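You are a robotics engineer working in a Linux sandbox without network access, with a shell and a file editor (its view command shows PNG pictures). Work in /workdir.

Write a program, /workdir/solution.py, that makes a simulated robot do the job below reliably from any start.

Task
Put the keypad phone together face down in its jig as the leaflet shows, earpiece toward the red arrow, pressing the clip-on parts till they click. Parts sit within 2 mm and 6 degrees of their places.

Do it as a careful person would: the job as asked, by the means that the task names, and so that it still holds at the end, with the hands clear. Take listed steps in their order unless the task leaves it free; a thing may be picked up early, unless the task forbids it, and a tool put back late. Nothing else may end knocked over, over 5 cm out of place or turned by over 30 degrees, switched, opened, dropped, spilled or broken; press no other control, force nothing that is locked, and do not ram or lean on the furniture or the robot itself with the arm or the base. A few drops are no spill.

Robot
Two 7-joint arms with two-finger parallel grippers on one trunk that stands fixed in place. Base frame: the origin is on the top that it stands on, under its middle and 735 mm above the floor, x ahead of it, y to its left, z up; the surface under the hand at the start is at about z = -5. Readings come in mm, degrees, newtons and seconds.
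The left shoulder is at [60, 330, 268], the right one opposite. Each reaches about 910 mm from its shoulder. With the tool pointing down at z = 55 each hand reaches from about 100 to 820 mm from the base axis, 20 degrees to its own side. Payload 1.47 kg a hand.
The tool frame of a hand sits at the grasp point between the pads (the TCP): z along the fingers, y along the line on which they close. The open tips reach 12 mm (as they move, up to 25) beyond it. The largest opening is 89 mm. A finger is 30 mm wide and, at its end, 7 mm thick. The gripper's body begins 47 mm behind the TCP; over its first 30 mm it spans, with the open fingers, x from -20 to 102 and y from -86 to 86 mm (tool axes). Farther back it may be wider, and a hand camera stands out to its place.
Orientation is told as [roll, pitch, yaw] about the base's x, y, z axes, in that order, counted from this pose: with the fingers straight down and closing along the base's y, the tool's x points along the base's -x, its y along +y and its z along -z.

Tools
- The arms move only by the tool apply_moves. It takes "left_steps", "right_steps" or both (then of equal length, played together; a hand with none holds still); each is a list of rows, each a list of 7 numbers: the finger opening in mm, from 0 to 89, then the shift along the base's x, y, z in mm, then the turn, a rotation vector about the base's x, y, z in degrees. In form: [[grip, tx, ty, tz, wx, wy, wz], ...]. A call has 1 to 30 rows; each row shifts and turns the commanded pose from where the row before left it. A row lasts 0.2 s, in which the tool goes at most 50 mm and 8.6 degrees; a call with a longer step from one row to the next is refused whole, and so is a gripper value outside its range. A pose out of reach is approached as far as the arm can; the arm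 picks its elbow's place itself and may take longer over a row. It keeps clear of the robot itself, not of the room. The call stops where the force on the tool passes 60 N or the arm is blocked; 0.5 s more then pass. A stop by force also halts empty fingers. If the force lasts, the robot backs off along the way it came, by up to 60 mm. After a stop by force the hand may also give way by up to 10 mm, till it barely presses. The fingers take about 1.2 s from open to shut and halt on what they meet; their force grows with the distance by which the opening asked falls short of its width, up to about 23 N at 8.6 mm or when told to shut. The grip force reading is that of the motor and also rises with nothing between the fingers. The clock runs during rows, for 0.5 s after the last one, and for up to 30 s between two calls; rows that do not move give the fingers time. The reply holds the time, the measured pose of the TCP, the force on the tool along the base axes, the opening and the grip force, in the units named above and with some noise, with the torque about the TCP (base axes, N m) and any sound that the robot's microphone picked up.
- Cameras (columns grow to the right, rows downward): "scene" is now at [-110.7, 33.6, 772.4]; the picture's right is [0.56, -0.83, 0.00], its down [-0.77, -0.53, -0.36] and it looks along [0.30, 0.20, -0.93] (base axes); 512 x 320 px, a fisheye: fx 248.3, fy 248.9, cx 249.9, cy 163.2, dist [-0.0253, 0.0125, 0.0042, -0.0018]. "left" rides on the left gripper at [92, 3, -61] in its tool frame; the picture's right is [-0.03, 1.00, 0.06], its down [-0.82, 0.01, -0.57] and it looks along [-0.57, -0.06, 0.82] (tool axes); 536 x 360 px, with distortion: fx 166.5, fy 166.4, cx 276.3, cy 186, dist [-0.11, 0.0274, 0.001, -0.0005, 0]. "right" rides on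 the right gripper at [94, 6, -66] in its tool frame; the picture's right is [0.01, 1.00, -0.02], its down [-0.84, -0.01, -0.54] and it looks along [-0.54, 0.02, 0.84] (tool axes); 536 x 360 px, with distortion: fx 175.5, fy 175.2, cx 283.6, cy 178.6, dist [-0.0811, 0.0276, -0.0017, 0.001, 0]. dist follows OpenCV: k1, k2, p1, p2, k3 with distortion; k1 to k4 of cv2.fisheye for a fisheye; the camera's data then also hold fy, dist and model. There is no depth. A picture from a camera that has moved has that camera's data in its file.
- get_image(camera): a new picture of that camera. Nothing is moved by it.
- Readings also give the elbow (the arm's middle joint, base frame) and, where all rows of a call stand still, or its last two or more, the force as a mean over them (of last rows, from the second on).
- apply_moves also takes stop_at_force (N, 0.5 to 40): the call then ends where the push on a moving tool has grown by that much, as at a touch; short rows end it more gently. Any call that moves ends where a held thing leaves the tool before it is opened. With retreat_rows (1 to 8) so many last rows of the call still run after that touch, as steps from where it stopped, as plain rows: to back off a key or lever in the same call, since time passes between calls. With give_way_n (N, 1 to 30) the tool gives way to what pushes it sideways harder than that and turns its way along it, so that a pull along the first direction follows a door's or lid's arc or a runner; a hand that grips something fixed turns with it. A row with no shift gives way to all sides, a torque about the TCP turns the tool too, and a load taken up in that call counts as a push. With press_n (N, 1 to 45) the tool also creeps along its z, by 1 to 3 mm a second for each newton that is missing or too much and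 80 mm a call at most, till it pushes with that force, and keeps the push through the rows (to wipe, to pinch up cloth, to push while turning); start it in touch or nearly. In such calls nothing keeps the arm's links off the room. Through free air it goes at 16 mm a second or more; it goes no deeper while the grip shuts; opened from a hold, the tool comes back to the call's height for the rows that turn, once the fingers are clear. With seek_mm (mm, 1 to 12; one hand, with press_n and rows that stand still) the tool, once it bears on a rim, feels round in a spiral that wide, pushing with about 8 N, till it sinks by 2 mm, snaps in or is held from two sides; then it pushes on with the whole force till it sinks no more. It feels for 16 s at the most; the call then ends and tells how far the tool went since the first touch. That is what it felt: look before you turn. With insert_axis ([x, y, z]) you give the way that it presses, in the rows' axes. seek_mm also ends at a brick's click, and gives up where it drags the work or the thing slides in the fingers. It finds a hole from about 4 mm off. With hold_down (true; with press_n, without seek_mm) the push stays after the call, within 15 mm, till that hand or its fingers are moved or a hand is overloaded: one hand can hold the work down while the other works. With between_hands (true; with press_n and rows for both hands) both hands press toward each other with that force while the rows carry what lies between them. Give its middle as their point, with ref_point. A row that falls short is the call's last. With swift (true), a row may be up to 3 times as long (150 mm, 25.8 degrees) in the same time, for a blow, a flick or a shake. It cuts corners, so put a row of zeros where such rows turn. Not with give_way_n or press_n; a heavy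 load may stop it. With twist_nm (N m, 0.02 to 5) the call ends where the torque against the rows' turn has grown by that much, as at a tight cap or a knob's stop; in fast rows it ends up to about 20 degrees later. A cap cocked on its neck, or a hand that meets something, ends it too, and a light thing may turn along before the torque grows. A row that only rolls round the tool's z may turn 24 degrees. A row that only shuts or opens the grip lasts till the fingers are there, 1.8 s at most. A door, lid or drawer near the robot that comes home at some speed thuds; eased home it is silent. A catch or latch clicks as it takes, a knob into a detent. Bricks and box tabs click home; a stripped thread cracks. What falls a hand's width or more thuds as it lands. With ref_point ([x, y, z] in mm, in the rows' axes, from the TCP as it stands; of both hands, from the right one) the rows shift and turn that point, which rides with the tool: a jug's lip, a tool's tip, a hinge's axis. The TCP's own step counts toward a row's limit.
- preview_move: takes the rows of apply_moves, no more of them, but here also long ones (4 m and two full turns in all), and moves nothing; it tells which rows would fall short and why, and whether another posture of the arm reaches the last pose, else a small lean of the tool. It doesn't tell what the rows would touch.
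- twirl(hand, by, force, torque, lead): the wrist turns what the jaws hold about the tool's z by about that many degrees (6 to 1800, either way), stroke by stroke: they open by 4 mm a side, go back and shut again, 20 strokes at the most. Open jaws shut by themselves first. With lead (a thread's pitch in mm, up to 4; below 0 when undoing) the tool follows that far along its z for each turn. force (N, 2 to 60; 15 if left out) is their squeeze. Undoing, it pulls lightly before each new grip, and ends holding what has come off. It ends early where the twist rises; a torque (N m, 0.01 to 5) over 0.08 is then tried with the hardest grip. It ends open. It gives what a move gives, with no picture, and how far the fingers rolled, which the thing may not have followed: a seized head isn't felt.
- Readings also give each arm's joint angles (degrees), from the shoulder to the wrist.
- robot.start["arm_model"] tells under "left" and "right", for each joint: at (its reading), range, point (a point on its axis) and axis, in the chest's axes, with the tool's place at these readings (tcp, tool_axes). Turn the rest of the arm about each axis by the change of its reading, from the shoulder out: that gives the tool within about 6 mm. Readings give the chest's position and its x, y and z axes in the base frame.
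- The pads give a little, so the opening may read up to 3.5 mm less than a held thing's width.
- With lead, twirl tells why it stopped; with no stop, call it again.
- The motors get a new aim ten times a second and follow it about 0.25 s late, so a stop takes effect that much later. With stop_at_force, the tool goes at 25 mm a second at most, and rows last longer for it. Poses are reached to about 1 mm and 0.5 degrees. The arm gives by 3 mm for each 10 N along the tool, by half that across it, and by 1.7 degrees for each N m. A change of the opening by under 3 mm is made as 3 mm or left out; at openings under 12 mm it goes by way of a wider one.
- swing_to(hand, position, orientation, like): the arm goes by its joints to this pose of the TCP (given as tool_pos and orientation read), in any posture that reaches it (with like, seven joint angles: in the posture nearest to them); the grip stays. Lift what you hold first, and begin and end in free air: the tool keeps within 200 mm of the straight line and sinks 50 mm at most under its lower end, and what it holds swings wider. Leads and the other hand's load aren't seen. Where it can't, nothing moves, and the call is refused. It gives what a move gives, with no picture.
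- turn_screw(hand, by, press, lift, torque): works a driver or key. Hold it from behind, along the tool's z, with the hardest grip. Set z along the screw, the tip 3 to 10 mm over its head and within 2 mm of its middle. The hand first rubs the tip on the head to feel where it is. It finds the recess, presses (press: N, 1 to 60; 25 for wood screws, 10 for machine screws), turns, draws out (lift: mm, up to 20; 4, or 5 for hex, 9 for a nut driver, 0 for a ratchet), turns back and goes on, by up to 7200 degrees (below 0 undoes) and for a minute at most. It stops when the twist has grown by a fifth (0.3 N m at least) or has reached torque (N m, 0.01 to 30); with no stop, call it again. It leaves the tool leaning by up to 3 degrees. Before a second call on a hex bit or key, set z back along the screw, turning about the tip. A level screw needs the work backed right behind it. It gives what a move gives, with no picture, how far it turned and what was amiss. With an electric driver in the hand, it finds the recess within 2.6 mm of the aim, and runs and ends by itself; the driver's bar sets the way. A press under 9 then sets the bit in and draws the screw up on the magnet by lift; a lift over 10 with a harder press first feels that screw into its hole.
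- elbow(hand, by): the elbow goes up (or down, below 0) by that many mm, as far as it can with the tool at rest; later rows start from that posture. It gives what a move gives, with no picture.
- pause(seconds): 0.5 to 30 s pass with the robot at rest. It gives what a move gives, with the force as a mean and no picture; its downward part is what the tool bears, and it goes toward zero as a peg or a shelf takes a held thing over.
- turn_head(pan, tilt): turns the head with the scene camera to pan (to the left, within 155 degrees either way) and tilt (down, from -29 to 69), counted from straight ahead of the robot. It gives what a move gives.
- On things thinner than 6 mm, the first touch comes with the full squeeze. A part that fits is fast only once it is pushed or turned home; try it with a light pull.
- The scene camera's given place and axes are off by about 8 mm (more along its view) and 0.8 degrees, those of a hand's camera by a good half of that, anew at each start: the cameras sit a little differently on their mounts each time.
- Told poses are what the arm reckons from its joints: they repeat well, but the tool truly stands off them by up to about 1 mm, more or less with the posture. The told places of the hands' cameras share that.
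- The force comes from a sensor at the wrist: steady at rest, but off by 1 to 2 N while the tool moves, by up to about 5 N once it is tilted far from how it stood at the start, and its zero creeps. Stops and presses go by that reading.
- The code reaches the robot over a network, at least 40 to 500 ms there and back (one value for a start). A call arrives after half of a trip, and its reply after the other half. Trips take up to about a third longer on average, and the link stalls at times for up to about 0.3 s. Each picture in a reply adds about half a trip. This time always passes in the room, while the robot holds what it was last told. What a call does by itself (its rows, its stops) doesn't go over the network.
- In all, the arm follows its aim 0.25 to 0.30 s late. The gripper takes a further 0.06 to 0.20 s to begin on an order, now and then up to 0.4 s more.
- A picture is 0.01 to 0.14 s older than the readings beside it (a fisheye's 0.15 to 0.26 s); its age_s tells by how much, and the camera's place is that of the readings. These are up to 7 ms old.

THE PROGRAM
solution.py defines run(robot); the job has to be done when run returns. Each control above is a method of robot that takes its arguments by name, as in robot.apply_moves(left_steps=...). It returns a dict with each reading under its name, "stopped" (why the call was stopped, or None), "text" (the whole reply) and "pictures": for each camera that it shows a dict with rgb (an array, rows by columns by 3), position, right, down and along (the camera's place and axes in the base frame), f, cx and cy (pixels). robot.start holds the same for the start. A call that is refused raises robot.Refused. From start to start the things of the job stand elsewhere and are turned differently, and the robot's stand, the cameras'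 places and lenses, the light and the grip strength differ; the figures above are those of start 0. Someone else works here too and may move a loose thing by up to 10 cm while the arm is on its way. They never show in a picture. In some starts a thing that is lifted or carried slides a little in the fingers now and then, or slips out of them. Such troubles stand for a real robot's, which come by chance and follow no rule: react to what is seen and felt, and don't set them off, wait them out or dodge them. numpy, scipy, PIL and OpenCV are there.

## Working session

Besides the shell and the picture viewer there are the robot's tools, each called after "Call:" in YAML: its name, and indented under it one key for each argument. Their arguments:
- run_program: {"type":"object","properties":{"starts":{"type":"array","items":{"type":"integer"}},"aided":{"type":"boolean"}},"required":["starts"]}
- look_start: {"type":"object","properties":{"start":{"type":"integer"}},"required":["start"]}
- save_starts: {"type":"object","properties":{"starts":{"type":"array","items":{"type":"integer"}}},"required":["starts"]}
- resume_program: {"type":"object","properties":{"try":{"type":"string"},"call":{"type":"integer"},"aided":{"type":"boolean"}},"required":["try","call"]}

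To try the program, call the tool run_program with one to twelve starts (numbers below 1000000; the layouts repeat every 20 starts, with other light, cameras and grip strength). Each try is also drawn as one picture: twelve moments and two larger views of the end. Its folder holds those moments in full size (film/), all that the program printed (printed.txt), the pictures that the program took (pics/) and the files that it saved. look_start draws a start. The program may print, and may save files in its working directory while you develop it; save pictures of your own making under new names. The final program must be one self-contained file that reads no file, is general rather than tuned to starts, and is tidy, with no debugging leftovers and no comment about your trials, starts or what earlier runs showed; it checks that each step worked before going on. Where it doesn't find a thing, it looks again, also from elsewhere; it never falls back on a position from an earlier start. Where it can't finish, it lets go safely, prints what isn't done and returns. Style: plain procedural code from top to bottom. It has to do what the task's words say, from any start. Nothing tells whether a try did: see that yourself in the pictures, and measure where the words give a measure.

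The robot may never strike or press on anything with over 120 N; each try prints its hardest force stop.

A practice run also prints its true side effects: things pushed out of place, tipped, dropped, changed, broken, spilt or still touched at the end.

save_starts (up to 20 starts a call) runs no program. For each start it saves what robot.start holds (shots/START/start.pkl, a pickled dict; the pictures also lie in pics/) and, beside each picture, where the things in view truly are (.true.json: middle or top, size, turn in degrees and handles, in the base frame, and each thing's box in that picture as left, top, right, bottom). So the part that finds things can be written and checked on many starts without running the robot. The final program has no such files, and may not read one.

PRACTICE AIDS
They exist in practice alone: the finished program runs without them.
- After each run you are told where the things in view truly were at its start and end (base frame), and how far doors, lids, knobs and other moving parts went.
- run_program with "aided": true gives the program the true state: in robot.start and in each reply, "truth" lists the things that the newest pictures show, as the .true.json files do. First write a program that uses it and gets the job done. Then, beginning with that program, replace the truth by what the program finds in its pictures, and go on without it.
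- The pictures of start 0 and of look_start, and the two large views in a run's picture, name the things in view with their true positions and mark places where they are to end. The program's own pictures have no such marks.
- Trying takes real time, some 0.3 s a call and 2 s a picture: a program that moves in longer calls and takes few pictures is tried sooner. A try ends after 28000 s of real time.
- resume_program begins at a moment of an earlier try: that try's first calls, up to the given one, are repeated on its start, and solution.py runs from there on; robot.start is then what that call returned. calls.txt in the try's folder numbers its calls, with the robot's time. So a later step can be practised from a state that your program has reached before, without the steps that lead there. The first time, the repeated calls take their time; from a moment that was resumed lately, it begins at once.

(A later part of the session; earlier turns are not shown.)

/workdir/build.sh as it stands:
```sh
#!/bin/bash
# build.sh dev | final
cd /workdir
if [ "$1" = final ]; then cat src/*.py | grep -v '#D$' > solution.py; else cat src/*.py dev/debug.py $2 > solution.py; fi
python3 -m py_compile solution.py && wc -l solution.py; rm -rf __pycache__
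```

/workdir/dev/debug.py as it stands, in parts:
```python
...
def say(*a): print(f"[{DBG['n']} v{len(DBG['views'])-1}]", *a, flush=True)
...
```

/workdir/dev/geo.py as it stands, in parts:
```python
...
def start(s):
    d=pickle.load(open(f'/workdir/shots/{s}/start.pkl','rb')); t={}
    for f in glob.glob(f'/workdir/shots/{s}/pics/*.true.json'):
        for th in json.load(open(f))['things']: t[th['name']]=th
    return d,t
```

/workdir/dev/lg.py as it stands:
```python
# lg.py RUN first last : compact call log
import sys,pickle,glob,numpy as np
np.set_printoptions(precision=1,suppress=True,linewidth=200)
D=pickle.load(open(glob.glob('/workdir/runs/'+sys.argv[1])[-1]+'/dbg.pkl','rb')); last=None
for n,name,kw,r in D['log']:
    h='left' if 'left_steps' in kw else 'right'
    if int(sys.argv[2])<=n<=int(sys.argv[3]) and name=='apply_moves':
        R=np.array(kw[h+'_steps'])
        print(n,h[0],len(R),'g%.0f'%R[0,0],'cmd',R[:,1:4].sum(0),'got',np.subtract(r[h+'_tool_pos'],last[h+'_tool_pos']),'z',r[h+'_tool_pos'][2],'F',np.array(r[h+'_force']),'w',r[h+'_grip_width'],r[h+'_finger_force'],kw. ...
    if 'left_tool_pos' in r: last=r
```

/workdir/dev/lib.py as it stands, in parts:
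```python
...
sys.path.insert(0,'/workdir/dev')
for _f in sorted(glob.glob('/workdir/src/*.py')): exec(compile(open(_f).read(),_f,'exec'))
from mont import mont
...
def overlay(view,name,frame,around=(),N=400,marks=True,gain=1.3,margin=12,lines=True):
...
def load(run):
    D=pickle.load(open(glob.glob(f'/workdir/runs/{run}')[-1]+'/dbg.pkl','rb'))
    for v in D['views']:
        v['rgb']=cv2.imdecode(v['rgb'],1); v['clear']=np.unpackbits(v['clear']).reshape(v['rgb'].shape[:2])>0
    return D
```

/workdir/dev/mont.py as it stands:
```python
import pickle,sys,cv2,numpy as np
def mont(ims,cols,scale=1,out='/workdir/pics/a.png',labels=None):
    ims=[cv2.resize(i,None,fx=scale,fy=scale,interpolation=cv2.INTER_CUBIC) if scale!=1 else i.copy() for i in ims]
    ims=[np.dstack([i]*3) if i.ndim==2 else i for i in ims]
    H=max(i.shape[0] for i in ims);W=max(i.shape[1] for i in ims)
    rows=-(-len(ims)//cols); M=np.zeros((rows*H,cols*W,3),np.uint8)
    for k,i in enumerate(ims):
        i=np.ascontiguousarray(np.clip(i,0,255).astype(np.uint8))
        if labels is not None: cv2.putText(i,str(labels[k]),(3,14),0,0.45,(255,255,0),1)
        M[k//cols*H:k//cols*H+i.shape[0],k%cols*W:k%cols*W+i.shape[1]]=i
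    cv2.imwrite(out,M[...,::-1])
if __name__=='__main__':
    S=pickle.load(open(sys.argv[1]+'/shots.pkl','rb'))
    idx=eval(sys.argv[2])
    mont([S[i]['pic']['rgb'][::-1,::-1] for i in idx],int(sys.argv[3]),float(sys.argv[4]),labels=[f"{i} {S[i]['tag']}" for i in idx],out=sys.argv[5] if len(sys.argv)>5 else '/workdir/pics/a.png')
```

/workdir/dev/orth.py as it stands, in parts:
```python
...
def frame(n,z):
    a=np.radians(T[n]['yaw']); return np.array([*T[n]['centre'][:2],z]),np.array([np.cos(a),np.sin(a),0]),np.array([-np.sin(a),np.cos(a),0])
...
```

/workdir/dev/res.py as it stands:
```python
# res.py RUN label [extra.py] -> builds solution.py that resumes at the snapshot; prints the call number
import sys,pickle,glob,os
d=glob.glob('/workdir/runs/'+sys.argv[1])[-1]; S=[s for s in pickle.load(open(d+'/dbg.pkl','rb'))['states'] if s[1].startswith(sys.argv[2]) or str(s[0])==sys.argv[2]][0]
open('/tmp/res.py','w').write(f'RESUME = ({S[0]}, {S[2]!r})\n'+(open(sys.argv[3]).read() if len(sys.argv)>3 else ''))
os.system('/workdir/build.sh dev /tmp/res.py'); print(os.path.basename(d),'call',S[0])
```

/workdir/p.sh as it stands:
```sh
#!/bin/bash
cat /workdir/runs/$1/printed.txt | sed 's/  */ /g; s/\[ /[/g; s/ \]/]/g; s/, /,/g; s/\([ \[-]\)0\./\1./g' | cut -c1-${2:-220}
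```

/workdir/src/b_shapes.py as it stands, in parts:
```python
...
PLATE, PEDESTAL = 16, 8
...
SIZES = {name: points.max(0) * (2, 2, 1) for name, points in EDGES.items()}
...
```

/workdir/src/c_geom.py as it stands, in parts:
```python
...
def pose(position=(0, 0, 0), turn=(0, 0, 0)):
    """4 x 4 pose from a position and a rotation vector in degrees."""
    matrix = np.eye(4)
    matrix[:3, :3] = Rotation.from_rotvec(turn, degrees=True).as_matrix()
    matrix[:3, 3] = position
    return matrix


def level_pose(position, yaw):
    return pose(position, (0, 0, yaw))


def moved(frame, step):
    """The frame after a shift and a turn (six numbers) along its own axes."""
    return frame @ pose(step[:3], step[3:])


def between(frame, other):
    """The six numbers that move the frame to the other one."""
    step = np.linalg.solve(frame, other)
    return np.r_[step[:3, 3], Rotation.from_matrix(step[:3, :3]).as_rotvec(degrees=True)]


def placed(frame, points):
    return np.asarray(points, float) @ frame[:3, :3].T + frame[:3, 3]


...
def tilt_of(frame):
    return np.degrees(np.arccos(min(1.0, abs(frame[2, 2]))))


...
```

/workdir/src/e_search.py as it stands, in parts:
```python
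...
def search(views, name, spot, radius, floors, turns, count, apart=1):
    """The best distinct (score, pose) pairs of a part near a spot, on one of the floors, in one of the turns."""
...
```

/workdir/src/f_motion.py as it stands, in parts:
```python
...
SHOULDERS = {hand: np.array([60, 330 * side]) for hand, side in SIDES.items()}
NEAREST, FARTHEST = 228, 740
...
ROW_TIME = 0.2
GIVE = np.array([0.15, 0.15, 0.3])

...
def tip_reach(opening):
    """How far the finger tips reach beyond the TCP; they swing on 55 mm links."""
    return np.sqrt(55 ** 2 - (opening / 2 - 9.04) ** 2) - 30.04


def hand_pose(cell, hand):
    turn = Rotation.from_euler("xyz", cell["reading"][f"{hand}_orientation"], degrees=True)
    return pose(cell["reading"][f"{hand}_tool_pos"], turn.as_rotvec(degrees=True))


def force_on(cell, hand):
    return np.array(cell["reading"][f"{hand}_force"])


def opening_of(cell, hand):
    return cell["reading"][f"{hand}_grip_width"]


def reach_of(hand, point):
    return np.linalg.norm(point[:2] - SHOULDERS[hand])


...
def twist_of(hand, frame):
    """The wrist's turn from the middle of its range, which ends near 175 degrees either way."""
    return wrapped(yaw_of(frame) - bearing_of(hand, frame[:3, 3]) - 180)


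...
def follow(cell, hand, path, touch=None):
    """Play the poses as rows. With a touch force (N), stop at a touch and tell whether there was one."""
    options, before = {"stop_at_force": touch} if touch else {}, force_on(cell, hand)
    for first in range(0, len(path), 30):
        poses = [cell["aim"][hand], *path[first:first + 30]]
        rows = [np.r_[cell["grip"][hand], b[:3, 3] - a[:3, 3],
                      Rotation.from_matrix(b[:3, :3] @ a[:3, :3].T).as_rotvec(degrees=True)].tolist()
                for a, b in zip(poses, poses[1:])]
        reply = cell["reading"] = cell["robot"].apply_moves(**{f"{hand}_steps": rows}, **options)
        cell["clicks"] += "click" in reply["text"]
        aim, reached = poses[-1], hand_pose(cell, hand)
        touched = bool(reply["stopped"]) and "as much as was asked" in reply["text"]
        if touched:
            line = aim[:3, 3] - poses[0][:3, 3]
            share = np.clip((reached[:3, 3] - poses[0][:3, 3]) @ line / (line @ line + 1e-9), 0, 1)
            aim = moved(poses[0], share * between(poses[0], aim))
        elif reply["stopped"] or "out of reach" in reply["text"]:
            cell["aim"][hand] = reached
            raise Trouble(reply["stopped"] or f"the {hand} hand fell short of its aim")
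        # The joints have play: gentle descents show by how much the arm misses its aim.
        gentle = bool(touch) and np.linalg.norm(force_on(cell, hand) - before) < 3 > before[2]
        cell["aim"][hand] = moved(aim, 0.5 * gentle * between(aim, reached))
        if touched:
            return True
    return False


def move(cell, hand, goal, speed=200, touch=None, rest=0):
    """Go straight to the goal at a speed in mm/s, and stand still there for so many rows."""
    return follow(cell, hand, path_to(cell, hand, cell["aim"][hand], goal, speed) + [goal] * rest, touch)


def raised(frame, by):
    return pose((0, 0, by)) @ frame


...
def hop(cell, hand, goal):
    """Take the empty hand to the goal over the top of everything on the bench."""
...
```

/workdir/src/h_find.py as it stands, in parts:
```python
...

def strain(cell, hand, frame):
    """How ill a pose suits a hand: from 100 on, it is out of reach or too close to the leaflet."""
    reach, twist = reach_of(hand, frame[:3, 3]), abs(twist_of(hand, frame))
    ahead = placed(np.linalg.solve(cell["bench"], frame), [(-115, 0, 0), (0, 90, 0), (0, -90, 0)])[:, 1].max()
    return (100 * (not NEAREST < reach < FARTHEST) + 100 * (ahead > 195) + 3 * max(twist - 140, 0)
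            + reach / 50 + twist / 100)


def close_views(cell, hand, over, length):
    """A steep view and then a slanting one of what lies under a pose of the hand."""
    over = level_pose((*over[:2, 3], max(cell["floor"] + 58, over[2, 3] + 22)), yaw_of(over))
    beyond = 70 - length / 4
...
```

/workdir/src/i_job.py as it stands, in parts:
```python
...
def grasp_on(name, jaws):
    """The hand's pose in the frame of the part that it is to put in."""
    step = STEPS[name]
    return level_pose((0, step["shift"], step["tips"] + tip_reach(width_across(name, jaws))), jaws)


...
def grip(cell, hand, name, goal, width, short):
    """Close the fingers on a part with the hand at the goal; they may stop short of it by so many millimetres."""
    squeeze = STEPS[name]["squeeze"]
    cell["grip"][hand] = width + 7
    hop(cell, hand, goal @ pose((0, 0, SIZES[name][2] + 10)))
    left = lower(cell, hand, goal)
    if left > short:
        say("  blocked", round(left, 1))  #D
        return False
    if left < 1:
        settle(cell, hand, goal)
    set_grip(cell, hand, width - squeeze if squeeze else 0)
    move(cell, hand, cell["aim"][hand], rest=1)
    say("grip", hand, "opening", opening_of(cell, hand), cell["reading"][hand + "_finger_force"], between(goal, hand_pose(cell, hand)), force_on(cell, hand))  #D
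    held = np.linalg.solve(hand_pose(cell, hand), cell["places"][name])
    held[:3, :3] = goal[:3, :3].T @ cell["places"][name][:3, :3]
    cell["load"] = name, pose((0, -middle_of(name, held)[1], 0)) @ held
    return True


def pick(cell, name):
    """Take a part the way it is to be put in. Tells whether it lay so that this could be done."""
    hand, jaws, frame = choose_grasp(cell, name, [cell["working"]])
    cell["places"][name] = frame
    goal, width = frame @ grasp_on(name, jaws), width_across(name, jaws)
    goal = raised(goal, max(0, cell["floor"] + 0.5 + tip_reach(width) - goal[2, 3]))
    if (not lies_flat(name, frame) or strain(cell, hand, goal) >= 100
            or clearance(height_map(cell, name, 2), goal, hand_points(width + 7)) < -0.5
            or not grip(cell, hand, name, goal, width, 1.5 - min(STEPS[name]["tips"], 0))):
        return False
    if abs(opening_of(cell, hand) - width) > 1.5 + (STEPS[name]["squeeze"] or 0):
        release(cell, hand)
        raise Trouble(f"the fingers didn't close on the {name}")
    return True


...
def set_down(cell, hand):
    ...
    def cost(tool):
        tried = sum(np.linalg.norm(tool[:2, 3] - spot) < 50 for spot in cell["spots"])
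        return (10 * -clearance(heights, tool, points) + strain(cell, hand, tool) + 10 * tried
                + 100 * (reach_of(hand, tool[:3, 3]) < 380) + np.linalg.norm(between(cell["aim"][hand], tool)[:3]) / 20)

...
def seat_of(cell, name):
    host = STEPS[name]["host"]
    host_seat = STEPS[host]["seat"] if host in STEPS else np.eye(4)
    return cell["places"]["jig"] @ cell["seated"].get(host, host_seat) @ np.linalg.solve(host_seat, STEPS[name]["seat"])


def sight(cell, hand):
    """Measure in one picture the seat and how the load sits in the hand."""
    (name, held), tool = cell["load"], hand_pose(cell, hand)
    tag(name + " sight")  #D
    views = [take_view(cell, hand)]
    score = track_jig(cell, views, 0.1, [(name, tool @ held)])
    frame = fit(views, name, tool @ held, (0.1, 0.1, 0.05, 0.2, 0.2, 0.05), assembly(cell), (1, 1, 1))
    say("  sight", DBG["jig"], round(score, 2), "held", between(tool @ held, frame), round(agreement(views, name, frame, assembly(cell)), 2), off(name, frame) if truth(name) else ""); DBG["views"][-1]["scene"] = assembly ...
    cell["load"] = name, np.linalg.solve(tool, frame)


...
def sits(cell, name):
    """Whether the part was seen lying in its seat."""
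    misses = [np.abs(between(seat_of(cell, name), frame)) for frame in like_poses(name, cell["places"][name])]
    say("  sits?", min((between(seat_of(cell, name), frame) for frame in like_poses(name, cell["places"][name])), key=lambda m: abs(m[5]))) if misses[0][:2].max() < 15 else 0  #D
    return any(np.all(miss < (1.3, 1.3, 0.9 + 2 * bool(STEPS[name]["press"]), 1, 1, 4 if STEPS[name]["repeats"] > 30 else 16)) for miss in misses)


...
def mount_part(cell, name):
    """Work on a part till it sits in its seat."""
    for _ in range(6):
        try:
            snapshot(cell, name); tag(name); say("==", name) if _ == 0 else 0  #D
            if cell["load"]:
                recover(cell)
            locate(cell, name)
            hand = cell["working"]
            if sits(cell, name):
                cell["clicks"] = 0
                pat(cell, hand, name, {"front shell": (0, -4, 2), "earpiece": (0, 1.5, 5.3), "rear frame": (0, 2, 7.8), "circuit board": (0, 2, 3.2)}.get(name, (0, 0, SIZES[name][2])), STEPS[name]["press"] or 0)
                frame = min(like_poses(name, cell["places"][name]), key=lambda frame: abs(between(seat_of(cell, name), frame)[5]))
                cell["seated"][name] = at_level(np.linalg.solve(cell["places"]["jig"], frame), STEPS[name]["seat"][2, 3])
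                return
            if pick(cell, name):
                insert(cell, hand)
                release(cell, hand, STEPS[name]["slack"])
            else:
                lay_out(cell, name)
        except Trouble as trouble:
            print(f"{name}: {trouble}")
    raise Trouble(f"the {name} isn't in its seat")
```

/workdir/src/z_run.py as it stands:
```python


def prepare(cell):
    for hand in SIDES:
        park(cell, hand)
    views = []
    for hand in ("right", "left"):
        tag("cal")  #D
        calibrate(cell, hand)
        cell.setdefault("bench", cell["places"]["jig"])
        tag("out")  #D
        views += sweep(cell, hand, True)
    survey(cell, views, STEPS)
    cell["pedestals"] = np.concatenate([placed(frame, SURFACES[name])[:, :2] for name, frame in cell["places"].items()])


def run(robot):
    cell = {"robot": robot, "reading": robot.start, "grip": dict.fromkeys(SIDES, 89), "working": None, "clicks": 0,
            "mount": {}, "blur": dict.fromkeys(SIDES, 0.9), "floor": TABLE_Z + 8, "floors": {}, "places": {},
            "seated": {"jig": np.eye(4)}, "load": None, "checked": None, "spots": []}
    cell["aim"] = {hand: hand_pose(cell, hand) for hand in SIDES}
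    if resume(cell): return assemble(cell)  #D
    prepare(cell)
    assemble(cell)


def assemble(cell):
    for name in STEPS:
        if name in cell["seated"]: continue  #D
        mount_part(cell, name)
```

```bash
cd /workdir && ./p.sh 015_start24 | tail -n +8 | head -130
```

```text
[64 v21] == front shell
[68 v23] check left jig [.05 .13 -.01] .94
[72 v25] locate front shell left .83 [-.3 .3 .5 -.6 .2 .] foot 8.56 up 1.0 
[76 v25] blocked 1.7
[76 v25] lay out front shell left cost 6 width 56 depth 4.0 tilt 0
[86 v25] grip left opening 56.0 24.9 [.09 -.02 .16 -.1 -. .13] [.3 -.1 -.1]
[86 v25] set down front shell [-140.09 100.] pitch 0 cost 154
[100 v27] locate front shell left .97 [-.6 -.4 .4 -.6 .2 .] foot .55 up 1.0 
[106 v27] grip left opening 56.0 24.8 [.1 .4 .06 -.2 -. .07] [.5 -.3 .6]
[110 v28] sight jig [-.09 -.32 .19] .9 held [.16 -.15 .12 .36 .19 -.05] .86 [. . -.2 -.6 .7 .]
[112 v28] dab [. .] [.94 -.1 .43 -.01 -.16 -.18] [.2 -.1 1.1]
[120 v30] locate front shell left .98 [.1 .4 .2 -.6 .3 .] foot 16.28 up 1.0 jig [.01 .08 -.27] 
[120 v30] sits? [.57 .49 . -. . -.01]
[125 v30] pat [-.07 -.23 .54] [.1 . .1]
[126 v30] == red call key
[132 v32] locate red call key left .96 [-.1 -.3 .6 -1.1 2.7 .] foot 8.13 up 1.0 
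[140 v32] grip left opening 12.0 25.5 [.48 .14 .08 .1 -. -.21] [.1 . .2]
[144 v33] sight jig [-.13 .19 -.02] [.52 .47 .02] .85 held [-. . -. . -.02 .] .75 [-.3 -.2 .7 -.5 .1 .]
[146 v33] dab [. .] [.27 .08 -. -. .02 .14] [.3 .1 .5]
[154 v35] locate red call key left .91 [-.6 -. .7 -.7 1.5 .] foot 17.25 up 1.0 jig [-.21 -.31 -.13] [.4 .45 .06]
[154 v35] sits? [.16 .07 1.25 -. . -.03]
[160 v35] grip left opening .0 20.6 [-.13 -.11 1.13 .2 .1 -.14] [-.7 -.5 2.9]
red call key: the fingers didn't close on the red call key
[168 v37] locate red call key left .91 [.1 .1 -.4 .3 1.9 .] foot 16.1 up 1.0 jig [-.12 -.45 .36] [.28 .18 -.12]
[168 v37] sits? [.17 -.41 -. -. . 1.08]
[173 v37] pat [.26 -.4 .04] [. .1 .7]
[174 v37] == green call key
[181 v39] check right jig [.63 .62 -.18] [.13 -.07 -.05] .93
[185 v41] locate green call key right .94 [.3 -.6 .7 -1.1 3.8 .] foot 8.07 up 1.0 
[189 v41] blocked 2.5
[189 v41] lay out green call key right cost 13 width 12 depth 5.3 tilt 0
[197 v41] grip right opening 12.0 25.6 [.2 -.31 .58 -.1 . -.3] [.3 .1 .9]
[197 v41] set down green call key [-239.8 100.] pitch 0 cost 21
[211 v43] locate green call key right .95 [.1 -.2 .2 -.3 2.9 .] foot -.38 up 1.0 
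[217 v43] grip right opening 12.0 26.0 [.02 .15 -.22 .2 .1 .35] [. -.4 .5]
[221 v44] sight jig [.21 .49 -.05] [.08 -.31 -.] .94 held [-.06 . -.02 .01 .08 -.] .83 [.5 -.3 .6 .1 .2 .]
[223 v44] dab [. .] [.13 .47 .18 .21 .18 -.23] [.4 -.4 .7]
[231 v46] locate green call key right .91 [-.5 -.1 .6 -1.4 5.5 .] foot 17.05 up 1.0 jig [.23 .13 .04] [.11 -.47 -.01]
[231 v46] sits? [-.44 .26 1.05 -. -. -.98]
[239 v46] grip right opening 12.0 26.3 [-.09 .46 -.07 -.3 .1 .22] [.1 -.2 .5]
[243 v47] sight jig [.1 .33 -.09] [.33 -.35 -.01] .94 held [-.21 . -.06 . .05 .] .68 [.4 .1 .5 .1 .3 .]
[245 v47] dab [. .] [-.07 .86 .89 -.3 .15 -.17] [.2 -.2 .6]
[253 v49] locate green call key right .92 [.7 -.5 .5 -.8 2.8 .] foot 16.86 up 1.0 jig [-.24 .32 .14] [.38 -.17 -.04]
[253 v49] sits? [.17 .24 -. -. -. -.78]
[258 v49] pat [-.04 -.36 .04] [.3 -.2 .7]
[259 v49] == round menu key
[265 v51] locate round menu key right .76 [.5 .2 1.2 -23.8 2.8 .] foot 8.52 up 1.0 
[279 v51] grip right opening 18.8 26.2 [.01 .09 .19 -.2 .1 .12] [-.2 -.1 1.]
[283 v52] sight jig [.11 -.55 -.13] [.42 -. -.09] .95 held [-.02 -.21 -. .07 .01 .] .83 [.6 -.1 .7 4.3 .2 .]
[285 v52] dab [. .] [-.37 .31 .09 -.14 -.1 .1] [.1 -.4 1.]
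[293 v54] locate round menu key right .96 [.3 -.2 .4 .1 .6 .] foot 16.68 up 1.0 jig [-.14 .09 .01] [.19 .11 .01]
[293 v54] sits? [-.35 -.3 -. -. -. -3.23]
[298 v54] pat [.41 -1.06 -.06] [.2 .1 .8]
[299 v54] == keypad
[305 v56] locate keypad right .97 [.4 -.6 .4 -.7 .2 .] foot 7.75 up 1.0 
[313 v56] grip right opening 45.6 2.4 [-.03 .3 .39 -. -.2 -.15] [.1 -.2 1.]
[317 v57] sight jig [-.12 -.11 -.15] [-.1 .11 .18] .96 held [-.24 .01 -.02 .14 .06 .01] .39 [.3 .2 1.8 -.3 .4 .]
[319 v57] dab [. .] [.22 -.46 -.22 -.26 .13 -.11] [-.1 . 1.1]
[327 v59] locate keypad right .93 [.3 -.2 -.1 -.1 .5 .] foot 16.21 up 1.0 jig [.01 -.37 .12] [-.26 .04 .17]
[327 v59] sits? [-.28 -.31 -. -. -. -.62]
[332 v59] pat [.32 .21 -.26] [. -.4 1.1]
[333 v59] == display
display: the right hand fell short of its aim
display: the right hand fell short of its aim
display: the right hand fell short of its aim
display: the right hand fell short of its aim
display: the right hand fell short of its aim
display: the right hand fell short of its aim
Traceback (most recent call last):
 File "solution.py",line 1333,in run
 try: _run(Spy(robot))
 File "solution.py",line 1290,in run
 assemble(cell)
 File "solution.py",line 1296,in assemble
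 mount_part(cell,name)
 File "solution.py",line 1266,in mount_part
 raise Trouble(f"the {name} isn't in its seat")
<run_path>.Trouble: the display isn't in its seat
 real 449 cpu 28 views 60
```

```bash
cd /workdir && (python3 dev/lg.py 015_start24 73 86; python3 dev/lg.py 015_start24 186 197; python3 dev/lg.py 015_start24 311 322;  python3 dev/lg.py 015_start24 333 335) | sed 's/  */ /g'; python3 -c "
import pickle
D=pickle.load(open('runs/015_start24/dbg.pkl','rb')); t=D['log'][335][3]['text']; print(t[t.index('right_tool_pos'):])"
```

```text
73 l 1 g63 cmd [0. 0. 7.2] got [ 0.7 -0.1 7.4] z 74.9 F [ 0.2 -0.2 -0.2] w 62.8 0.0 
74 l 3 g63 cmd [-0.2 -0.2 0. ] got [-0.1 0. 0. ] z 74.9 F [ 0.3 -0.2 0. ] w 62.8 0.1 
75 l 3 g63 cmd [ 0. 0. -14.4] got [ -0.9 -0.4 -14.4] z 60.5 F [ 0.2 -0.2 0. ] w 62.8 0.0 
76 l 9 g63 cmd [ -0. -0. -20.5] got [ 0.4 -0.3 -20.9] z 39.6 F [ 0.3 -0.2 0.3] w 62.8 0.1 4 
77 l 3 g63 cmd [ 0. 0. 34.1] got [ 0.1 0.2 35. ] z 74.6 F [ 0. -0.4 -0.2] w 62.8 0.1 
78 l 3 g63 cmd [-0. 0.3 0. ] got [-0.1 0.1 -0.3] z 74.3 F [ 0.4 -0.2 -0.3] w 62.8 0.1 
79 l 3 g63 cmd [ 0. 0. -15.1] got [ -0.3 0.5 -15.4] z 58.9 F [ 0.3 -0.2 0. ] w 62.8 0.1 
80 l 9 g63 cmd [ -0. 0. -20.5] got [ 0.4 0. -20.8] z 38.1 F [ 0.4 0. -0.1] w 62.8 0.0 4 
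81 l 1 g63 cmd [-0.1 -0.1 2.6] got [0.1 0. 2.3] z 40.4 F [ 0.5 0. -0.2] w 62.8 0.1 
82 l 2 g63 cmd [ 0. 0. -3.] got [-0.2 -0.1 -2.2] z 38.2 F [ 0.3 0. -0.1] w 62.8 0.0 4 
83 l 1 g63 cmd [-0. -0.1 2.5] got [ 0.2 -0.2 2.2] z 40.4 F [ 0.3 0.1 -0.7] w 62.8 0.2 
84 l 2 g63 cmd [ 0. 0. -3.] got [-0.1 0. -2.9] z 37.5 F [ 0.4 -0.1 -0.4] w 62.8 0.0 4 
85 l 1 g0 cmd [0. 0. 0.] got [-0.2 0.1 -0.1] z 37.4 F [ 0.4 -0.3 -0.4] w 56.0 25.6 
86 l 2 g0 cmd [0. 0. 0.] got [0. 0. 0.] z 37.4 F [ 0.3 -0.1 -0.1] w 56.0 24.9 
186 r 1 g19 cmd [ 0. 0. 12.] got [-0.7 -0.5 11.7] z 80.3 F [0.3 0.1 0.2] w 19.2 0.0 
187 r 3 g19 cmd [0.5 0. 0. ] got [ 0.9 -0.3 0. ] z 80.3 F [-0.1 0. 0.3] w 19.2 0.1 
188 r 3 g19 cmd [ 0. 0. -15.] got [ 0.4 0.6 -15. ] z 65.3 F [ 0.1 -0.1 0.3] w 19.2 0.1 
189 r 8 g19 cmd [ -0. 0. -17.7] got [ -0.5 0. -17.8] z 47.5 F [ 0.4 -0.1 0.5] w 19.2 0.0 4 
190 r 3 g19 cmd [ 0. 0. 31.4] got [ 0.6 -0.6 31.8] z 79.3 F [0.3 0.1 0.2] w 19.2 0.1 
191 r 3 g19 cmd [0.2 0.4 0. ] got [ 0. 1.3 -0.6] z 78.7 F [ 0.1 -0.3 0.4] w 19.2 0.0 
192 r 4 g19 cmd [ 0. 0. -17.] got [ -0.4 -0.3 -17.2] z 61.5 F [0.2 0.1 0.2] w 19.2 0.0 
193 r 8 g19 cmd [ -0. -0. -17.7] got [ 0.1 0.1 -17.5] z 44.0 F [-0.1 -0.2 0.6] w 19.2 0.0 4 
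194 r 1 g19 cmd [0.1 0.1 2.5] got [-0.2 -0.1 2.9] z 46.9 F [0.4 0. 0.2] w 19.2 0.2 
195 r 2 g19 cmd [ 0. 0. -3.] got [ 0.1 0. -3.7] z 43.2 F [0.3 0. 0.4] w 19.2 0.1 4 
196 r 1 g0 cmd [0. 0. 0.] got [0. 0.1 0.4] z 43.6 F [ 0.3 -0.3 0.5] w 12.0 26.2 
197 r 2 g0 cmd [0. 0. 0.] got [0. 0. 0.] z 43.6 F [0.3 0.1 0.9] w 12.0 25.6 
311 r 2 g53 cmd [ 0. 0. -3.] got [-0.3 0.3 -2.6] z 43.6 F [ 0.2 -0.2 0.4] w 52.8 0.0 4 
312 r 1 g44 cmd [0. 0. 0.] got [ 0.4 -0.4 0.1] z 43.7 F [-0.5 -0.7 1.6] w 45.6 10.0 
313 r 2 g44 cmd [0. 0. 0.] got [0. 0.1 0. ] z 43.7 F [ 0.1 -0.2 1. ] w 45.6 2.4 
314 r 1 g44 cmd [0. 0. 4.3] got [ 0.2 -0.1 4.3] z 48.0 F [-0.2 0. -0.2] w 44.8 0.6 
315 r 17 g44 cmd [ -19.3 -205.3 18.4] got [ -19.7 -205.4 17.7] z 65.7 F [ 0.1 -0.2 0.3] w 44.8 0.5 
316 r 4 g44 cmd [ 0. 0. -9.5] got [ 0.2 0.2 -8.9] z 56.8 F [-0.1 -0.1 0.2] w 44.8 0.2 4 
318 r 3 g44 cmd [-0.2 0.3 -1.5] got [-0.1 0.1 -2.1] z 54.7 F [ 0.1 -0.2 0.3] w 44.8 0.5 
319 r 10 g44 cmd [ 0. 0. -5.5] got [-0.4 0.8 -3.2] z 51.5 F [-0.1 0. 1.1] w 46.0 2.6 2.5 stopped in row 10 (r
320 r 1 g52 cmd [0. 0. 0.] got [ 0.1 -0.1 0. ] z 51.5 F [ 0.2 -0.1 0.3] w 51.6 0.1 
321 r 4 g52 cmd [ 0. 0. 15.9] got [-0.5 -0.6 16.5] z 68.0 F [ 0.1 -0.1 0. ] w 51.6 0.0 
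322 r 1 g89 cmd [0. 0. 7.7] got [ 0. -0.1 6.9] z 74.9 F [-0.1 -0.4 0.2] w 88.8 0.1 
333 r 4 g0 cmd [ 0.2 0.1 10.3] got [ 0.2 -0.1 10.9] z 66.5 F [ 0.2 -0.3 0.1] w 0.0 21.0 
334 r 1 g89 cmd [ 0. 0. 11.1] got [-0.3 -0.4 10.5] z 77.0 F [ 0.2 -0.5 0.2] w 74.4 0.1 
335 r 8 g89 cmd [-115.2 205.5 0. ] got [-110.4 197. 0.2] z 77.2 F [ 0.2 -0.8 0. ] w 88.4 0.0 
right_tool_pos: [170.8, 217.8, 77.2]
right_orientation: [0.4, 0.1, 176.5]
right_force: [0.2, -0.8, 0.0]
right_torque: [0.14, 0.02, 0.02]
right_grip_width: 88.4
right_finger_force: 0.0
right_joint angles: [45.4, 33.8, 38.0, 104.7, -26.3, 51.0, 99.3]
right_elbow: [176.1, -166.9, 488.0]
right hand out of reach, approached as far as the arm can: row 6 (row 6: the arm would meet the other arm; short by 10.0 mm and 0.0 degrees)
right joints allow a turn about the tool's z of: [90.0, -30.0]
chest position: [-0.1, 0.1, 268.0]
chest axes: [[1.0, 0.0001, 0.0], [-0.0001, 1.0, 0.0], [0.0, 0.0, 1.0]]
head pan, tilt: [-18.2, 45.0]
```

```bash
cd /workdir && cat > dev/sv.py <<'EOF'
# sv.py RUN idx,idx,.. [cols] [margin] : raw + overlay of the scene's last thing
exec(open('/workdir/dev/lib.py').read())
D=load(sys.argv[1]); ims=[]; m=int(sys.argv[4]) if len(sys.argv)>4 else 25
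for i in eval('['+sys.argv[2]+']'):
    v=D['views'][i]; S=v.get('scene') or D['views'][i+1]['scene']
    ims+=[overlay(v,*S[-1],S[:-1],N=300,lines=l,gain=1.5,margin=m,marks=False) for l in (0,1)]
mont(ims,int(sys.argv[3]) if len(sys.argv)>3 else 4)
EOF
python3 dev/sv.py 015_start24 57,33,34,35
```

```text
(no output)
```

View /workdir/pics/a.png

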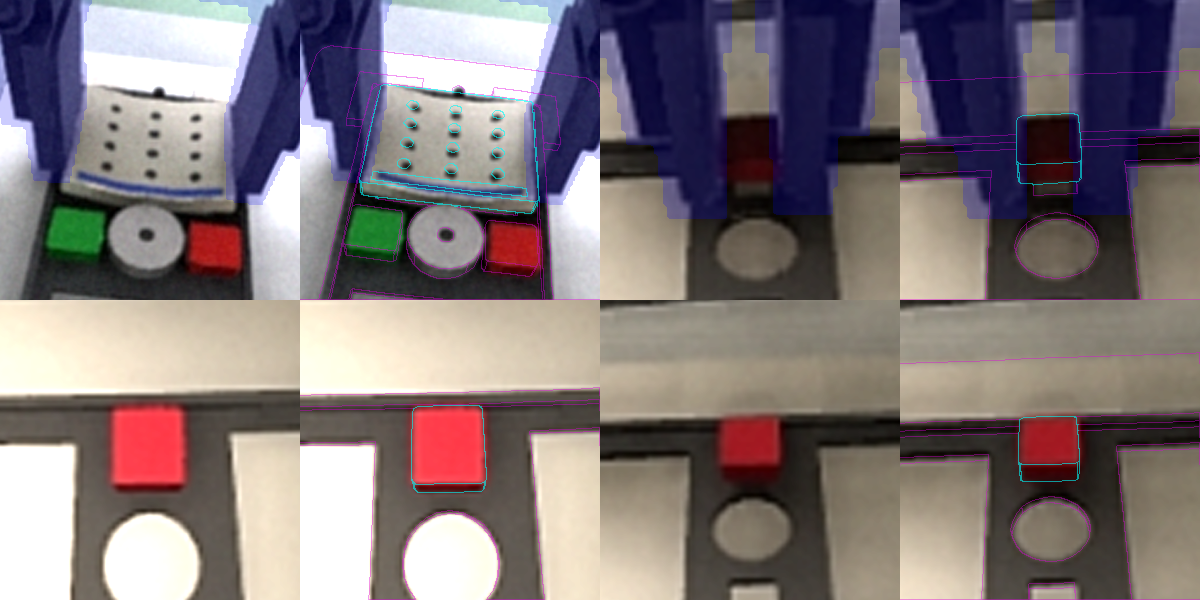

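```bash
cd /workdir && cat > src/c_table.py <<'EOF'


# ---------------------------------------------------------------- the steps of the leaflet

def fitting(host, seat, depth, tips, pat, jaws=(90, 270), repeats=360, shift=(0, 0), slack=6, squeeze=0, clips=False):
    """How a part goes in.

    host, seat: the part that guides it, and its place over the jig's plate; depth: how far it sinks in.
    tips, shift: how far above its foot and off its middle the fingers take it; jaws: their yaws.
    pat: the height, over its foot, at which shut fingers meet it; repeats: the turn after which it is the same.
    slack: how much the fingers may open at the seat; squeeze: how much a soft part may be narrowed.
    """
    return {"host": host, "seat": pose(np.add(seat, (0, 0, PLATE))), "depth": depth, "tips": tips, "pat": pat,
            "jaws": jaws, "repeats": repeats, "shift": shift, "slack": slack, "squeeze": squeeze, "clips": clips}


STEPS = {
    "front shell": fitting("jig", (0, 0, 0), 3, 0.7, 2),
    "red call key": fitting("front shell", (-17.5, -4, 0), 2, 2.2, 7.7, jaws=(0, 180), repeats=180, shift=(8, 0)),
    "green call key": fitting("front shell", (17.5, -4, 0), 2, 2.2, 7.7, jaws=(0, 180), repeats=180, shift=(-8, 0)),
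    "round menu key": fitting("front shell", (0, -4, 0), 2, 2.2, 7.7, jaws=(0, 180), repeats=30),
    "keypad": fitting("front shell", (0, -33.5, 0), 2, 4.1, 7.7, squeeze=1.5),
    "display": fitting("front shell", (0, 28.1, 0), 2, 4, 7.7),
    "earpiece": fitting("front shell", (0, 55, 2), 2, 2, 5.3, jaws=(90,), repeats=180, shift=(0, 9.5), slack=3),
    "circuit board": fitting("front shell", (0, 0, 7.7), 3, -2, 3.2),
    "ringer speaker": fitting("circuit board", (0, -42, 9.3), 2, 2, 5.3, repeats=180),
    "camera": fitting("circuit board", (0, 45.2, 9.3), 2, 2, 6, repeats=90),
    "rear frame": fitting("front shell", (0, 0, 4), 5, 0.7, 7.8, clips=True),
    "battery": fitting("rear frame", (0, 2.1, 11.7), 5.4, 0.7, 6),
    "back cover": fitting("rear frame", (0, 0, 11.7), 5.4, 0.7, 8, clips=True),
}
HOSTS = {step["host"] for step in STEPS.values()}
EOF
python3 - <<'EOF'
def sub(f,*pairs):
    s=open('/workdir/src/'+f).read()
    for a,b in zip(pairs[::2],pairs[1::2]):
        assert a in s,(f,a); s=s.replace(a,b)
    open('/workdir/src/'+f,'w').write(s)
open('/workdir/dev/ed.py','w').write('''def sub(f,*pairs):
    s=open('/workdir/src/'+f).read()
    for a,b in zip(pairs[::2],pairs[1::2]):
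        assert a in s,(f,a); s=s.replace(a,b)
    open('/workdir/src/'+f,'w').write(s)
def func(f,name,new):
    import re
    s=open('/workdir/src/'+f).read(); a=s.index('def '+name+'('); m=re.search(r'\\n\\n\\n',s[a:]); b=a+m.start() if m else len(s)-1
    open('/workdir/src/'+f,'w').write(s[:a]+new.strip('\\n')+s[b:] if new else s[:a]+s[b+3:])
''')
exec(open('/workdir/dev/ed.py').read())
sub('f_motion.py','''        # The joints have play: gentle descents show by how much the arm misses its aim.
        gentle = bool(touch) and np.linalg.norm(force_on(cell, hand) - before) < 3 > before[2]
        cell["aim"][hand] = moved(aim, 0.5 * gentle * between(aim, reached))
''','''        # The arm misses its aim within its play; gentle descents learn by how much, other moves only what is beyond.
        miss = between(aim, reached) * (np.linalg.norm(force_on(cell, hand)) < 5)
        cell["aim"][hand] = moved(aim, miss - np.clip(miss, -PLAY, PLAY) * (0.6 if touch else 1))
''','options, before = {"stop_at_force": touch} if touch else {}, force_on(cell, hand)','options = {"stop_at_force": touch} if touch else {}',
'GIVE = np.array([0.15, 0.15, 0.3])','PLAY = np.array([1, 1, 1, 0.5, 0.5, 0.5])',
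'''            cell["aim"][hand] = reached
''','''            cell["aim"][hand] = reached
            if not reply["stopped"]:
                cell["barred"].append((hand, poses[-1]))
''')
func('h_find.py','strain','''
def strain(cell, hand, frame):
    """How ill a pose suits a hand: from 100 on, it is out of reach, or too close to the leaflet or the robot."""
    reach, twist = reach_of(hand, frame[:3, 3]), abs(twist_of(hand, frame))
    rim = placed(frame, [(-115, 0, 0), (0, 90, 0), (0, -90, 0), (90, 0, 0)])
    ahead = placed(np.linalg.inv(cell["bench"]), rim[:3])[:, 1].max()
    cramped = min(np.linalg.norm(rim[:, :2] - post, axis=1).min() for post in [(0, 0), *SHOULDERS.values()])
    barred = any(hand == other and np.linalg.norm(between(spot, frame)) < 30 for other, spot in cell["barred"])
    return (100 * (barred or not NEAREST < reach < FARTHEST) + 100 * (ahead > 195) + 100 * (cramped < 85)
            + 3 * max(twist - 140, 0) + reach / 50 + twist / 100 + max(140 - cramped, 0) / 5)
''')
func('i_job.py','pat','''
def pat(cell, hand, name):
    """Touch a part in its seat with the shut fingers. Tells how much higher it is than it should be."""
    step = STEPS[name]
    spots = [seat_of(cell, name) @ level_pose((0, 0, step["pat"] + tip_reach(0)), yaw) for yaw in (0, 180)]
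    goal = min(spots, key=lambda spot: strain(cell, hand, spot) + abs(between(cell["aim"][hand], spot)[5]) / 60)
    cell["grip"][hand] = 0
    hop(cell, hand, raised(goal, 10))
    move(cell, hand, raised(goal, -3), 5, touch=4)
    excess = between(goal, hand_pose(cell, hand))[2]
    say("  pat", between(goal, hand_pose(cell, hand))[:3], force_on(cell, hand))  #D
    cell["clicks"] = 0
    while force_on(cell, hand)[2] < (44 if step["clips"] else 12 if name in ("earpiece", "battery", "camera", "circuit board", "ringer speaker") else -9):
        move(cell, hand, raised(cell["aim"][hand], -1.5), 4)
        say("    press", between(goal, hand_pose(cell, hand))[:3], force_on(cell, hand), opening_of(cell, hand))  #D
        if cell["clicks"]:
            break
    move(cell, hand, raised(goal, 10), 15)
    return excess * 0
''')
sub('i_job.py','level_pose((0, step["shift"], step','level_pose((*step["shift"], step',
'(STEPS[name]["squeeze"] or 0)','STEPS[name]["squeeze"]',
'+ 100 * (reach_of(hand, tool[:3, 3]) < 380) + np','+ 100 * (reach_of(hand, tool[:3, 3]) < 6 * tilt_of(tool)) + np',
'''    cell["load"] = name, np.linalg.solve(tool, frame)
''','''    if not STEPS[name]["squeeze"]:
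        cell["load"] = name, np.linalg.solve(tool, frame)
''',
'''    return any(np.all(miss < (1.3, 1.3, 0.9 + 2 * bool(STEPS[name]["press"]), 1, 1, 4 if STEPS[name]["repeats"] > 30 else 16)) for miss in misses)''',
'''    return any(np.all(miss < (1.5, 1.5, 3.5, 9, 9, 5 if STEPS[name]["repeats"] > 30 else 16)) for miss in misses)''',
'''            if sits(cell, name):
                cell["clicks"] = 0
                pat(cell, hand, name, {"front shell": (0, -4, 2), "earpiece": (0, 1.5, 5.3), "rear frame": (0, 2, 7.8), "circuit board": (0, 2, 3.2)}.get(name, (0, 0, SIZES[name][2])), STEPS[name]["press"] or 0)
''','''            if sits(cell, name) and pat(cell, hand, name) < 0.8:
''')
sub('z_run.py','"spots": []}','"spots": [], "barred": []}')
EOF
python3 dev/res.py 015_start24 display
```

```text
1348 solution.py
015_start24 call 333
```

```bash
cd /workdir && python3 - <<'EOF'
exec(open('/workdir/dev/ed.py').read())
sub('i_job.py','''    spots = [seat_of(cell, name) @ level_pose((0, 0, step["pat"] + tip_reach(0)), yaw) for yaw in (0, 180)]''','''    spot = *np.divide(step["shift"], 4), step["pat"] + tip_reach(0)
    spots = [seat_of(cell, name) @ level_pose(spot, yaw) for yaw in (0, 180)]''')
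EOF
python3 dev/res.py 015_start24 display
```

```text
1349 solution.py
015_start24 call 333
```

Call:
resume_program:
  try: "015_start24"
  call: 333
  aided: true

```text
start 24: the program ran to its end; ended at 862 s after 202 calls; force stops 0; side effects: the hand isn't clear of kp shell; picture: runs/016_start24/film.png
truly, at the start (base frame, mm): front shell middle [275.0, 137.0, 21.0], turned 96.0 degrees; display middle [226.0, 223.0, 19.0], turned -93.0 degrees; keypad middle [301.0, 227.0, 19.0], turned -82.0 degrees; round menu key middle [223.0, 294.0, 19.0], turned -87.0 degrees; green call key middle [278.0, 297.0, 19.0], turned -87.0 degrees; red call key middle [333.0, 299.0, 19.0], turned -87.0 degrees; earpiece middle [364.0, 232.0, 18.0], turned 103.0 degrees; green circuit board middle [279.0, -86.0, 17.0], turned 78.0 degrees; camera middle [398.0, -81.0, 19.0], turned 111.0 degrees; ringer speaker middle [415.0, -146.0, 18.0], turned -113.0 degrees; rear frame middle [284.0, -179.0, 22.0], turned -97.0 degrees; small battery middle [412.0, -239.0, 19.0], turned 177.0 degrees; orange back cover middle [292.0, -271.0, 20.0], turned 92.0 degrees; keypad phone leaflet middle [589.0, 36.0, 129.0], turned -89.0 degrees; phone jig middle [315.0, 23.0, 17.0], turned -87.0 degrees; keypad phone parts board middle [320.0, 23.0, 11.0], turned -87.0 degrees
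truly, at the end (base frame, mm): front shell middle [340.0, 12.0, 29.0], turned -92.0 degrees; display middle [368.0, 11.0, 28.0], turned -92.0 degrees; keypad middle [307.0, 13.0, 28.0], turned -92.0 degrees; round menu key middle [336.0, 12.0, 28.0], turned -91.0 degrees; green call key middle [336.0, -5.0, 28.0], turned -91.0 degrees; red call key middle [337.0, 29.0, 28.0], turned -91.0 degrees; earpiece middle [396.0, 16.0, 31.0], turned 88.0 degrees; green circuit board middle [297.0, -93.0, 17.0], turned 74.0 degrees; camera middle [416.0, -96.0, 19.0], turned 107.0 degrees; ringer speaker middle [427.0, -163.0, 18.0], turned -117.0 degrees; rear frame middle [295.0, -186.0, 22.0], turned -101.0 degrees; small battery middle [419.0, -255.0, 19.0], turned 173.0 degrees; orange back cover middle [297.0, -279.0, 20.0], turned 88.0 degrees; phone jig middle [340.0, 12.0, 17.0], turned -92.0 degrees; keypad phone parts board middle [344.0, 13.0, 11.0], turned -91.0 degrees; keypad phone leaflet middle [593.0, 35.0, 129.0], turned -90.0 degrees
                                                                                                                                                                                                                                                                                                                                                                                                                                                                                                                                                                                                                                                                                                                                                                                                                                                                                                                                                                                                                                                                                                                                                                                                                                                                                                                                                                                       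                                                                                                                                                                                                                                                                                                                                                                                                                                                                                                                                                                                                                                                                                                                                                                                                                                                                                                                                                                                                                                                                                                                                                                                    real 297 cpu 20 views 32
```

```bash
cd /workdir && ./p.sh '016*' | head -150
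```

```text
[333 v-1] == display
display: the right hand fell short of its aim
[339 v1] near .66 [.5 .4 .7 -.9 .2 .]
[339 v1] locate display right .71 [-24. 2. .7 179.7 3.3 .] foot 8.05 up 1.0 
[343 v3] near .64 [-24.2 1.4 1.6 -179.4 4.5 .]
[343 v3] locate display right .66 [-24.1 2.2 2.5 178.7 9.6 .] foot 9.88 up 1.0 
[343 v3] lay out display right cost 19 width 40 depth 7.4 tilt 7
[348 v3] blocked 7.5
[348 v3] lay out display right cost 19 width 40 depth 6.9 tilt 7
[353 v3] blocked 7.8
[353 v3] lay out display right cost 20 width 40 depth 6.2 tilt 7
[358 v3] blocked 7.5
[358 v3] lay out display right cost 20 width 46 depth 8.2 tilt 7
[368 v3] grip right opening 17.2 25.6 [-.1 -2.67 5.88 -.46 .52 -.1] [.2 -.4 9.5]
[368 v3] set down display [-137.23 100.] pitch 7 cost 33
display: stopped in row 15 (right hand): the held thing left the tool; the commanded pose is now the measured one
[377 v5] check right jig [-.09 1.89 -.32] [-.3 -.01 .12] -.11
[379 v6] find_jig [.46 .41 .35 .34 .34 .33] [.96 .84 .34 .28 .39 .37] [.5 -.1 .2 -.7 .2 .]
[383 v8] check right jig [.55 .29 -.07] [-.22 .42 .07] .94
[387 v10] near .05 [42.7 -38. 9.4 -175. 1.7 .]
[387 v10] locate display right .89 [.3 .2 .6 -.1 .8 .] foot 7.89 up 1.0 
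[391 v12] locate display right .92 [.3 -.2 .6 -.2 .4 .] foot 7.87 up 1.0 
[405 v12] grip right opening 46.0 25.1 [.42 -.08 .17 -.1 .3 .03] [. -.2 .5]
[409 v13] sight jig [-.4 -.67 .1] [-.23 .23 .07] .73 held [-.13 -.35 .13 -.95 -.33 -.04] .85 [.3 -.2 .2 .2 .9 .]
[411 v13] dab [. .] [.05 .4 .73 -.07 .16 -.36] [.4 -.2 .7]
[419 v15] locate display right .9 [.3 -.2 .2 -.2 .9 .] foot 16.52 up 1.0 jig [.07 .24 .02] [.1 .04 -.08]
[419 v15] sits? [-.08 -.19 -. -. -. -.49]
[423 v15] pat [-.19 .01 .24] [.4 -.1 .9]
[424 v15] == earpiece
[430 v17] near .28 [-48.7 7.5 4.7 -7.7 12.7 .]
[430 v17] locate earpiece right .91 [.5 -.8 .3 -179.5 1.7 .] foot 7.71 up 1.0 
[434 v19] locate earpiece right .94 [.5 -.9 .4 -179.7 2.7 .] foot 7.89 up 1.0 
[444 v19] grip right opening 15.9 25.9 [-.06 .21 . -.1 .1 -.22] [.4 . .3]
earpiece: stopped in row 17 (right hand): the held thing left the tool; the commanded pose is now the measured one
[452 v21] check right jig [.39 .07 -.09] [.29 .2 -.01] .94
[456 v23] near .42 [-6.7 -.5 8.8 -174.3 8.4 .]
[456 v23] locate earpiece right .94 [.3 -.8 -.1 -179.4 2.8 .] foot 20.37 up 1.0 
[456 v23] sits? [-6.88 .49 2.37 -. -. 4.11]
[456 v23] lay out earpiece right cost 27 width 7 depth .9 tilt 0
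[469 v23] grip right opening 1.2 21.1 [.05 -.39 .68 .2 -.1 -.09] [1.5 .7 1.5]
[477 v25] locate earpiece right .7 [-.1 -.2 .6 -.7 .8 .] foot 21.02 up 1.0 
[477 v25] sits? [-7.56 .14 3.01 -. -. 3.93]
[477 v25] lay out earpiece right cost 20 width 7 depth 1.8 tilt 0
[485 v25] grip right opening 1.2 21.9 [-.93 .48 .48 . -.2 .] [.7 1.6 1.4]
[493 v27] near .69 [.2 -.4 .4 .4 1.6 .]
[493 v27] locate earpiece right .69 [.2 -.4 .4 .4 1.6 .] foot 20.87 up 1.0 
[493 v27] sits? [-7.36 .37 2.87 -. -. 4.14]
[493 v27] lay out earpiece right cost 23 width 7 depth 1.4 tilt 0
[501 v27] grip right opening .8 22.1 [-.45 -.06 .68 .1 .1 .08] [.9 1. 1.7]
[509 v29] locate earpiece right .84 [-10.8 10.1 -2.4 -9.3 4.8 .] foot 18.01 up 1.0 
[509 v29] lay out earpiece right cost 45 width 16 depth -1.3 tilt 0
[513 v29] blocked .9
[513 v29] lay out earpiece right cost 46 width 16 depth -1.3 tilt 0
[519 v29] grip right opening .0 19.2 [-.65 -.05 -.09 -. -. -.23] [.3 -.2 .3]
[527 v31] near .0 [-12.7 7.8 -2.3 -8. 2. .]
[527 v31] locate earpiece right .73 [.2 -.6 .1 -179.7 1.5 .] foot 20.6 up 1.0 
[527 v31] sits? [-8.14 1.41 2.59 -. -. -.14]
[527 v31] lay out earpiece right cost 25 width 7 depth 1.1 tilt 0
[533 v31] grip right opening 1.2 21.4 [-.38 -.65 .38 .1 .2 .27] [-2.3 .4 2.3]
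Traceback (most recent call last):
 File "solution.py",line 1341,in run
 try: _run(Spy(robot))
 File "solution.py",line 1296,in run
 if resume(cell): return assemble(cell) #D
 File "solution.py",line 1304,in assemble
 mount_part(cell,name)
 File "solution.py",line 1274,in mount_part
 raise Trouble(f"the {name} isn't in its seat")
<run_path>.Trouble: the earpiece isn't in its seat
 real 297 cpu 20 views 32
```

```bash
cd /workdir && python3 dev/sv.py 016_start24 0,1,2,3 4 45; python3 dev/lg.py 016_start24 364 371 | sed 's/  */ /g'; python3 -c "
import pickle,numpy as np
D=pickle.load(open('runs/016_start24/dbg.pkl','rb'))
for n,name,kw,r in D['log']:
    if n==445: p=np.array(r['right_tool_pos'])
    if n==446: print((p+np.cumsum(np.array(kw['right_steps'])[:,1:4],0)).round(1)[-8:].tolist(), r['right_tool_pos'])
"
```

```text
364 r 2 g53 cmd [ 0. 0. -3.] got [ 0.5 0.3 -2.7] z 42.2 F [0.1 0. 0.4] w 53.2 0.1 4 
365 r 1 g53 cmd [-0.1 -0.1 2.8] got [-0.3 -0.2 2.1] z 44.3 F [0.4 0.1 0.3] w 53.2 0.0 
366 r 2 g53 cmd [ 0. 0. -3.] got [-0.2 -0.6 -2.4] z 41.9 F [ 0.3 -0.2 0.2] w 53.2 0.1 4 
367 r 1 g0 cmd [0. 0. 0.] got [0. 1.9 6.2] z 48.1 F [-0.5 -2.6 10.8] w 18.0 25.4 
368 r 2 g0 cmd [0. 0. 0.] got [ 0.4 0.5 -0.2] z 47.9 F [ 0.2 -0.4 9.5] w 17.2 25.6 
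369 r 3 g0 cmd [ 0. 0. 12.9] got [-0.3 -1.7 9. ] z 56.9 F [-1.1 -1.2 4.8] w 11.2 25.7 
370 r 18 g0 cmd [208.2 -58.7 -2.3] got [174.5 -50.3 -4.1] z 52.8 F [ 0.3 -0.2 0.5] w 0.0 19.2 stopped in row 15 (r
371 r 1 g6 cmd [0. 0. 0.] got [ 0.4 -0.2 -0.1] z 52.7 F [ 0. -0.2 0.4] w 6.0 0.0 
[[409.0, 93.6, 57.4], [408.2, 79.8, 60.4], [407.5, 66.0, 63.4], [406.7, 52.2, 65.4], [406.0, 38.4, 65.4], [405.3, 24.6, 65.4], [404.5, 10.8, 65.4], [404.5, 10.8, 65.4]] [405.3, 10.9, 65.2]
```

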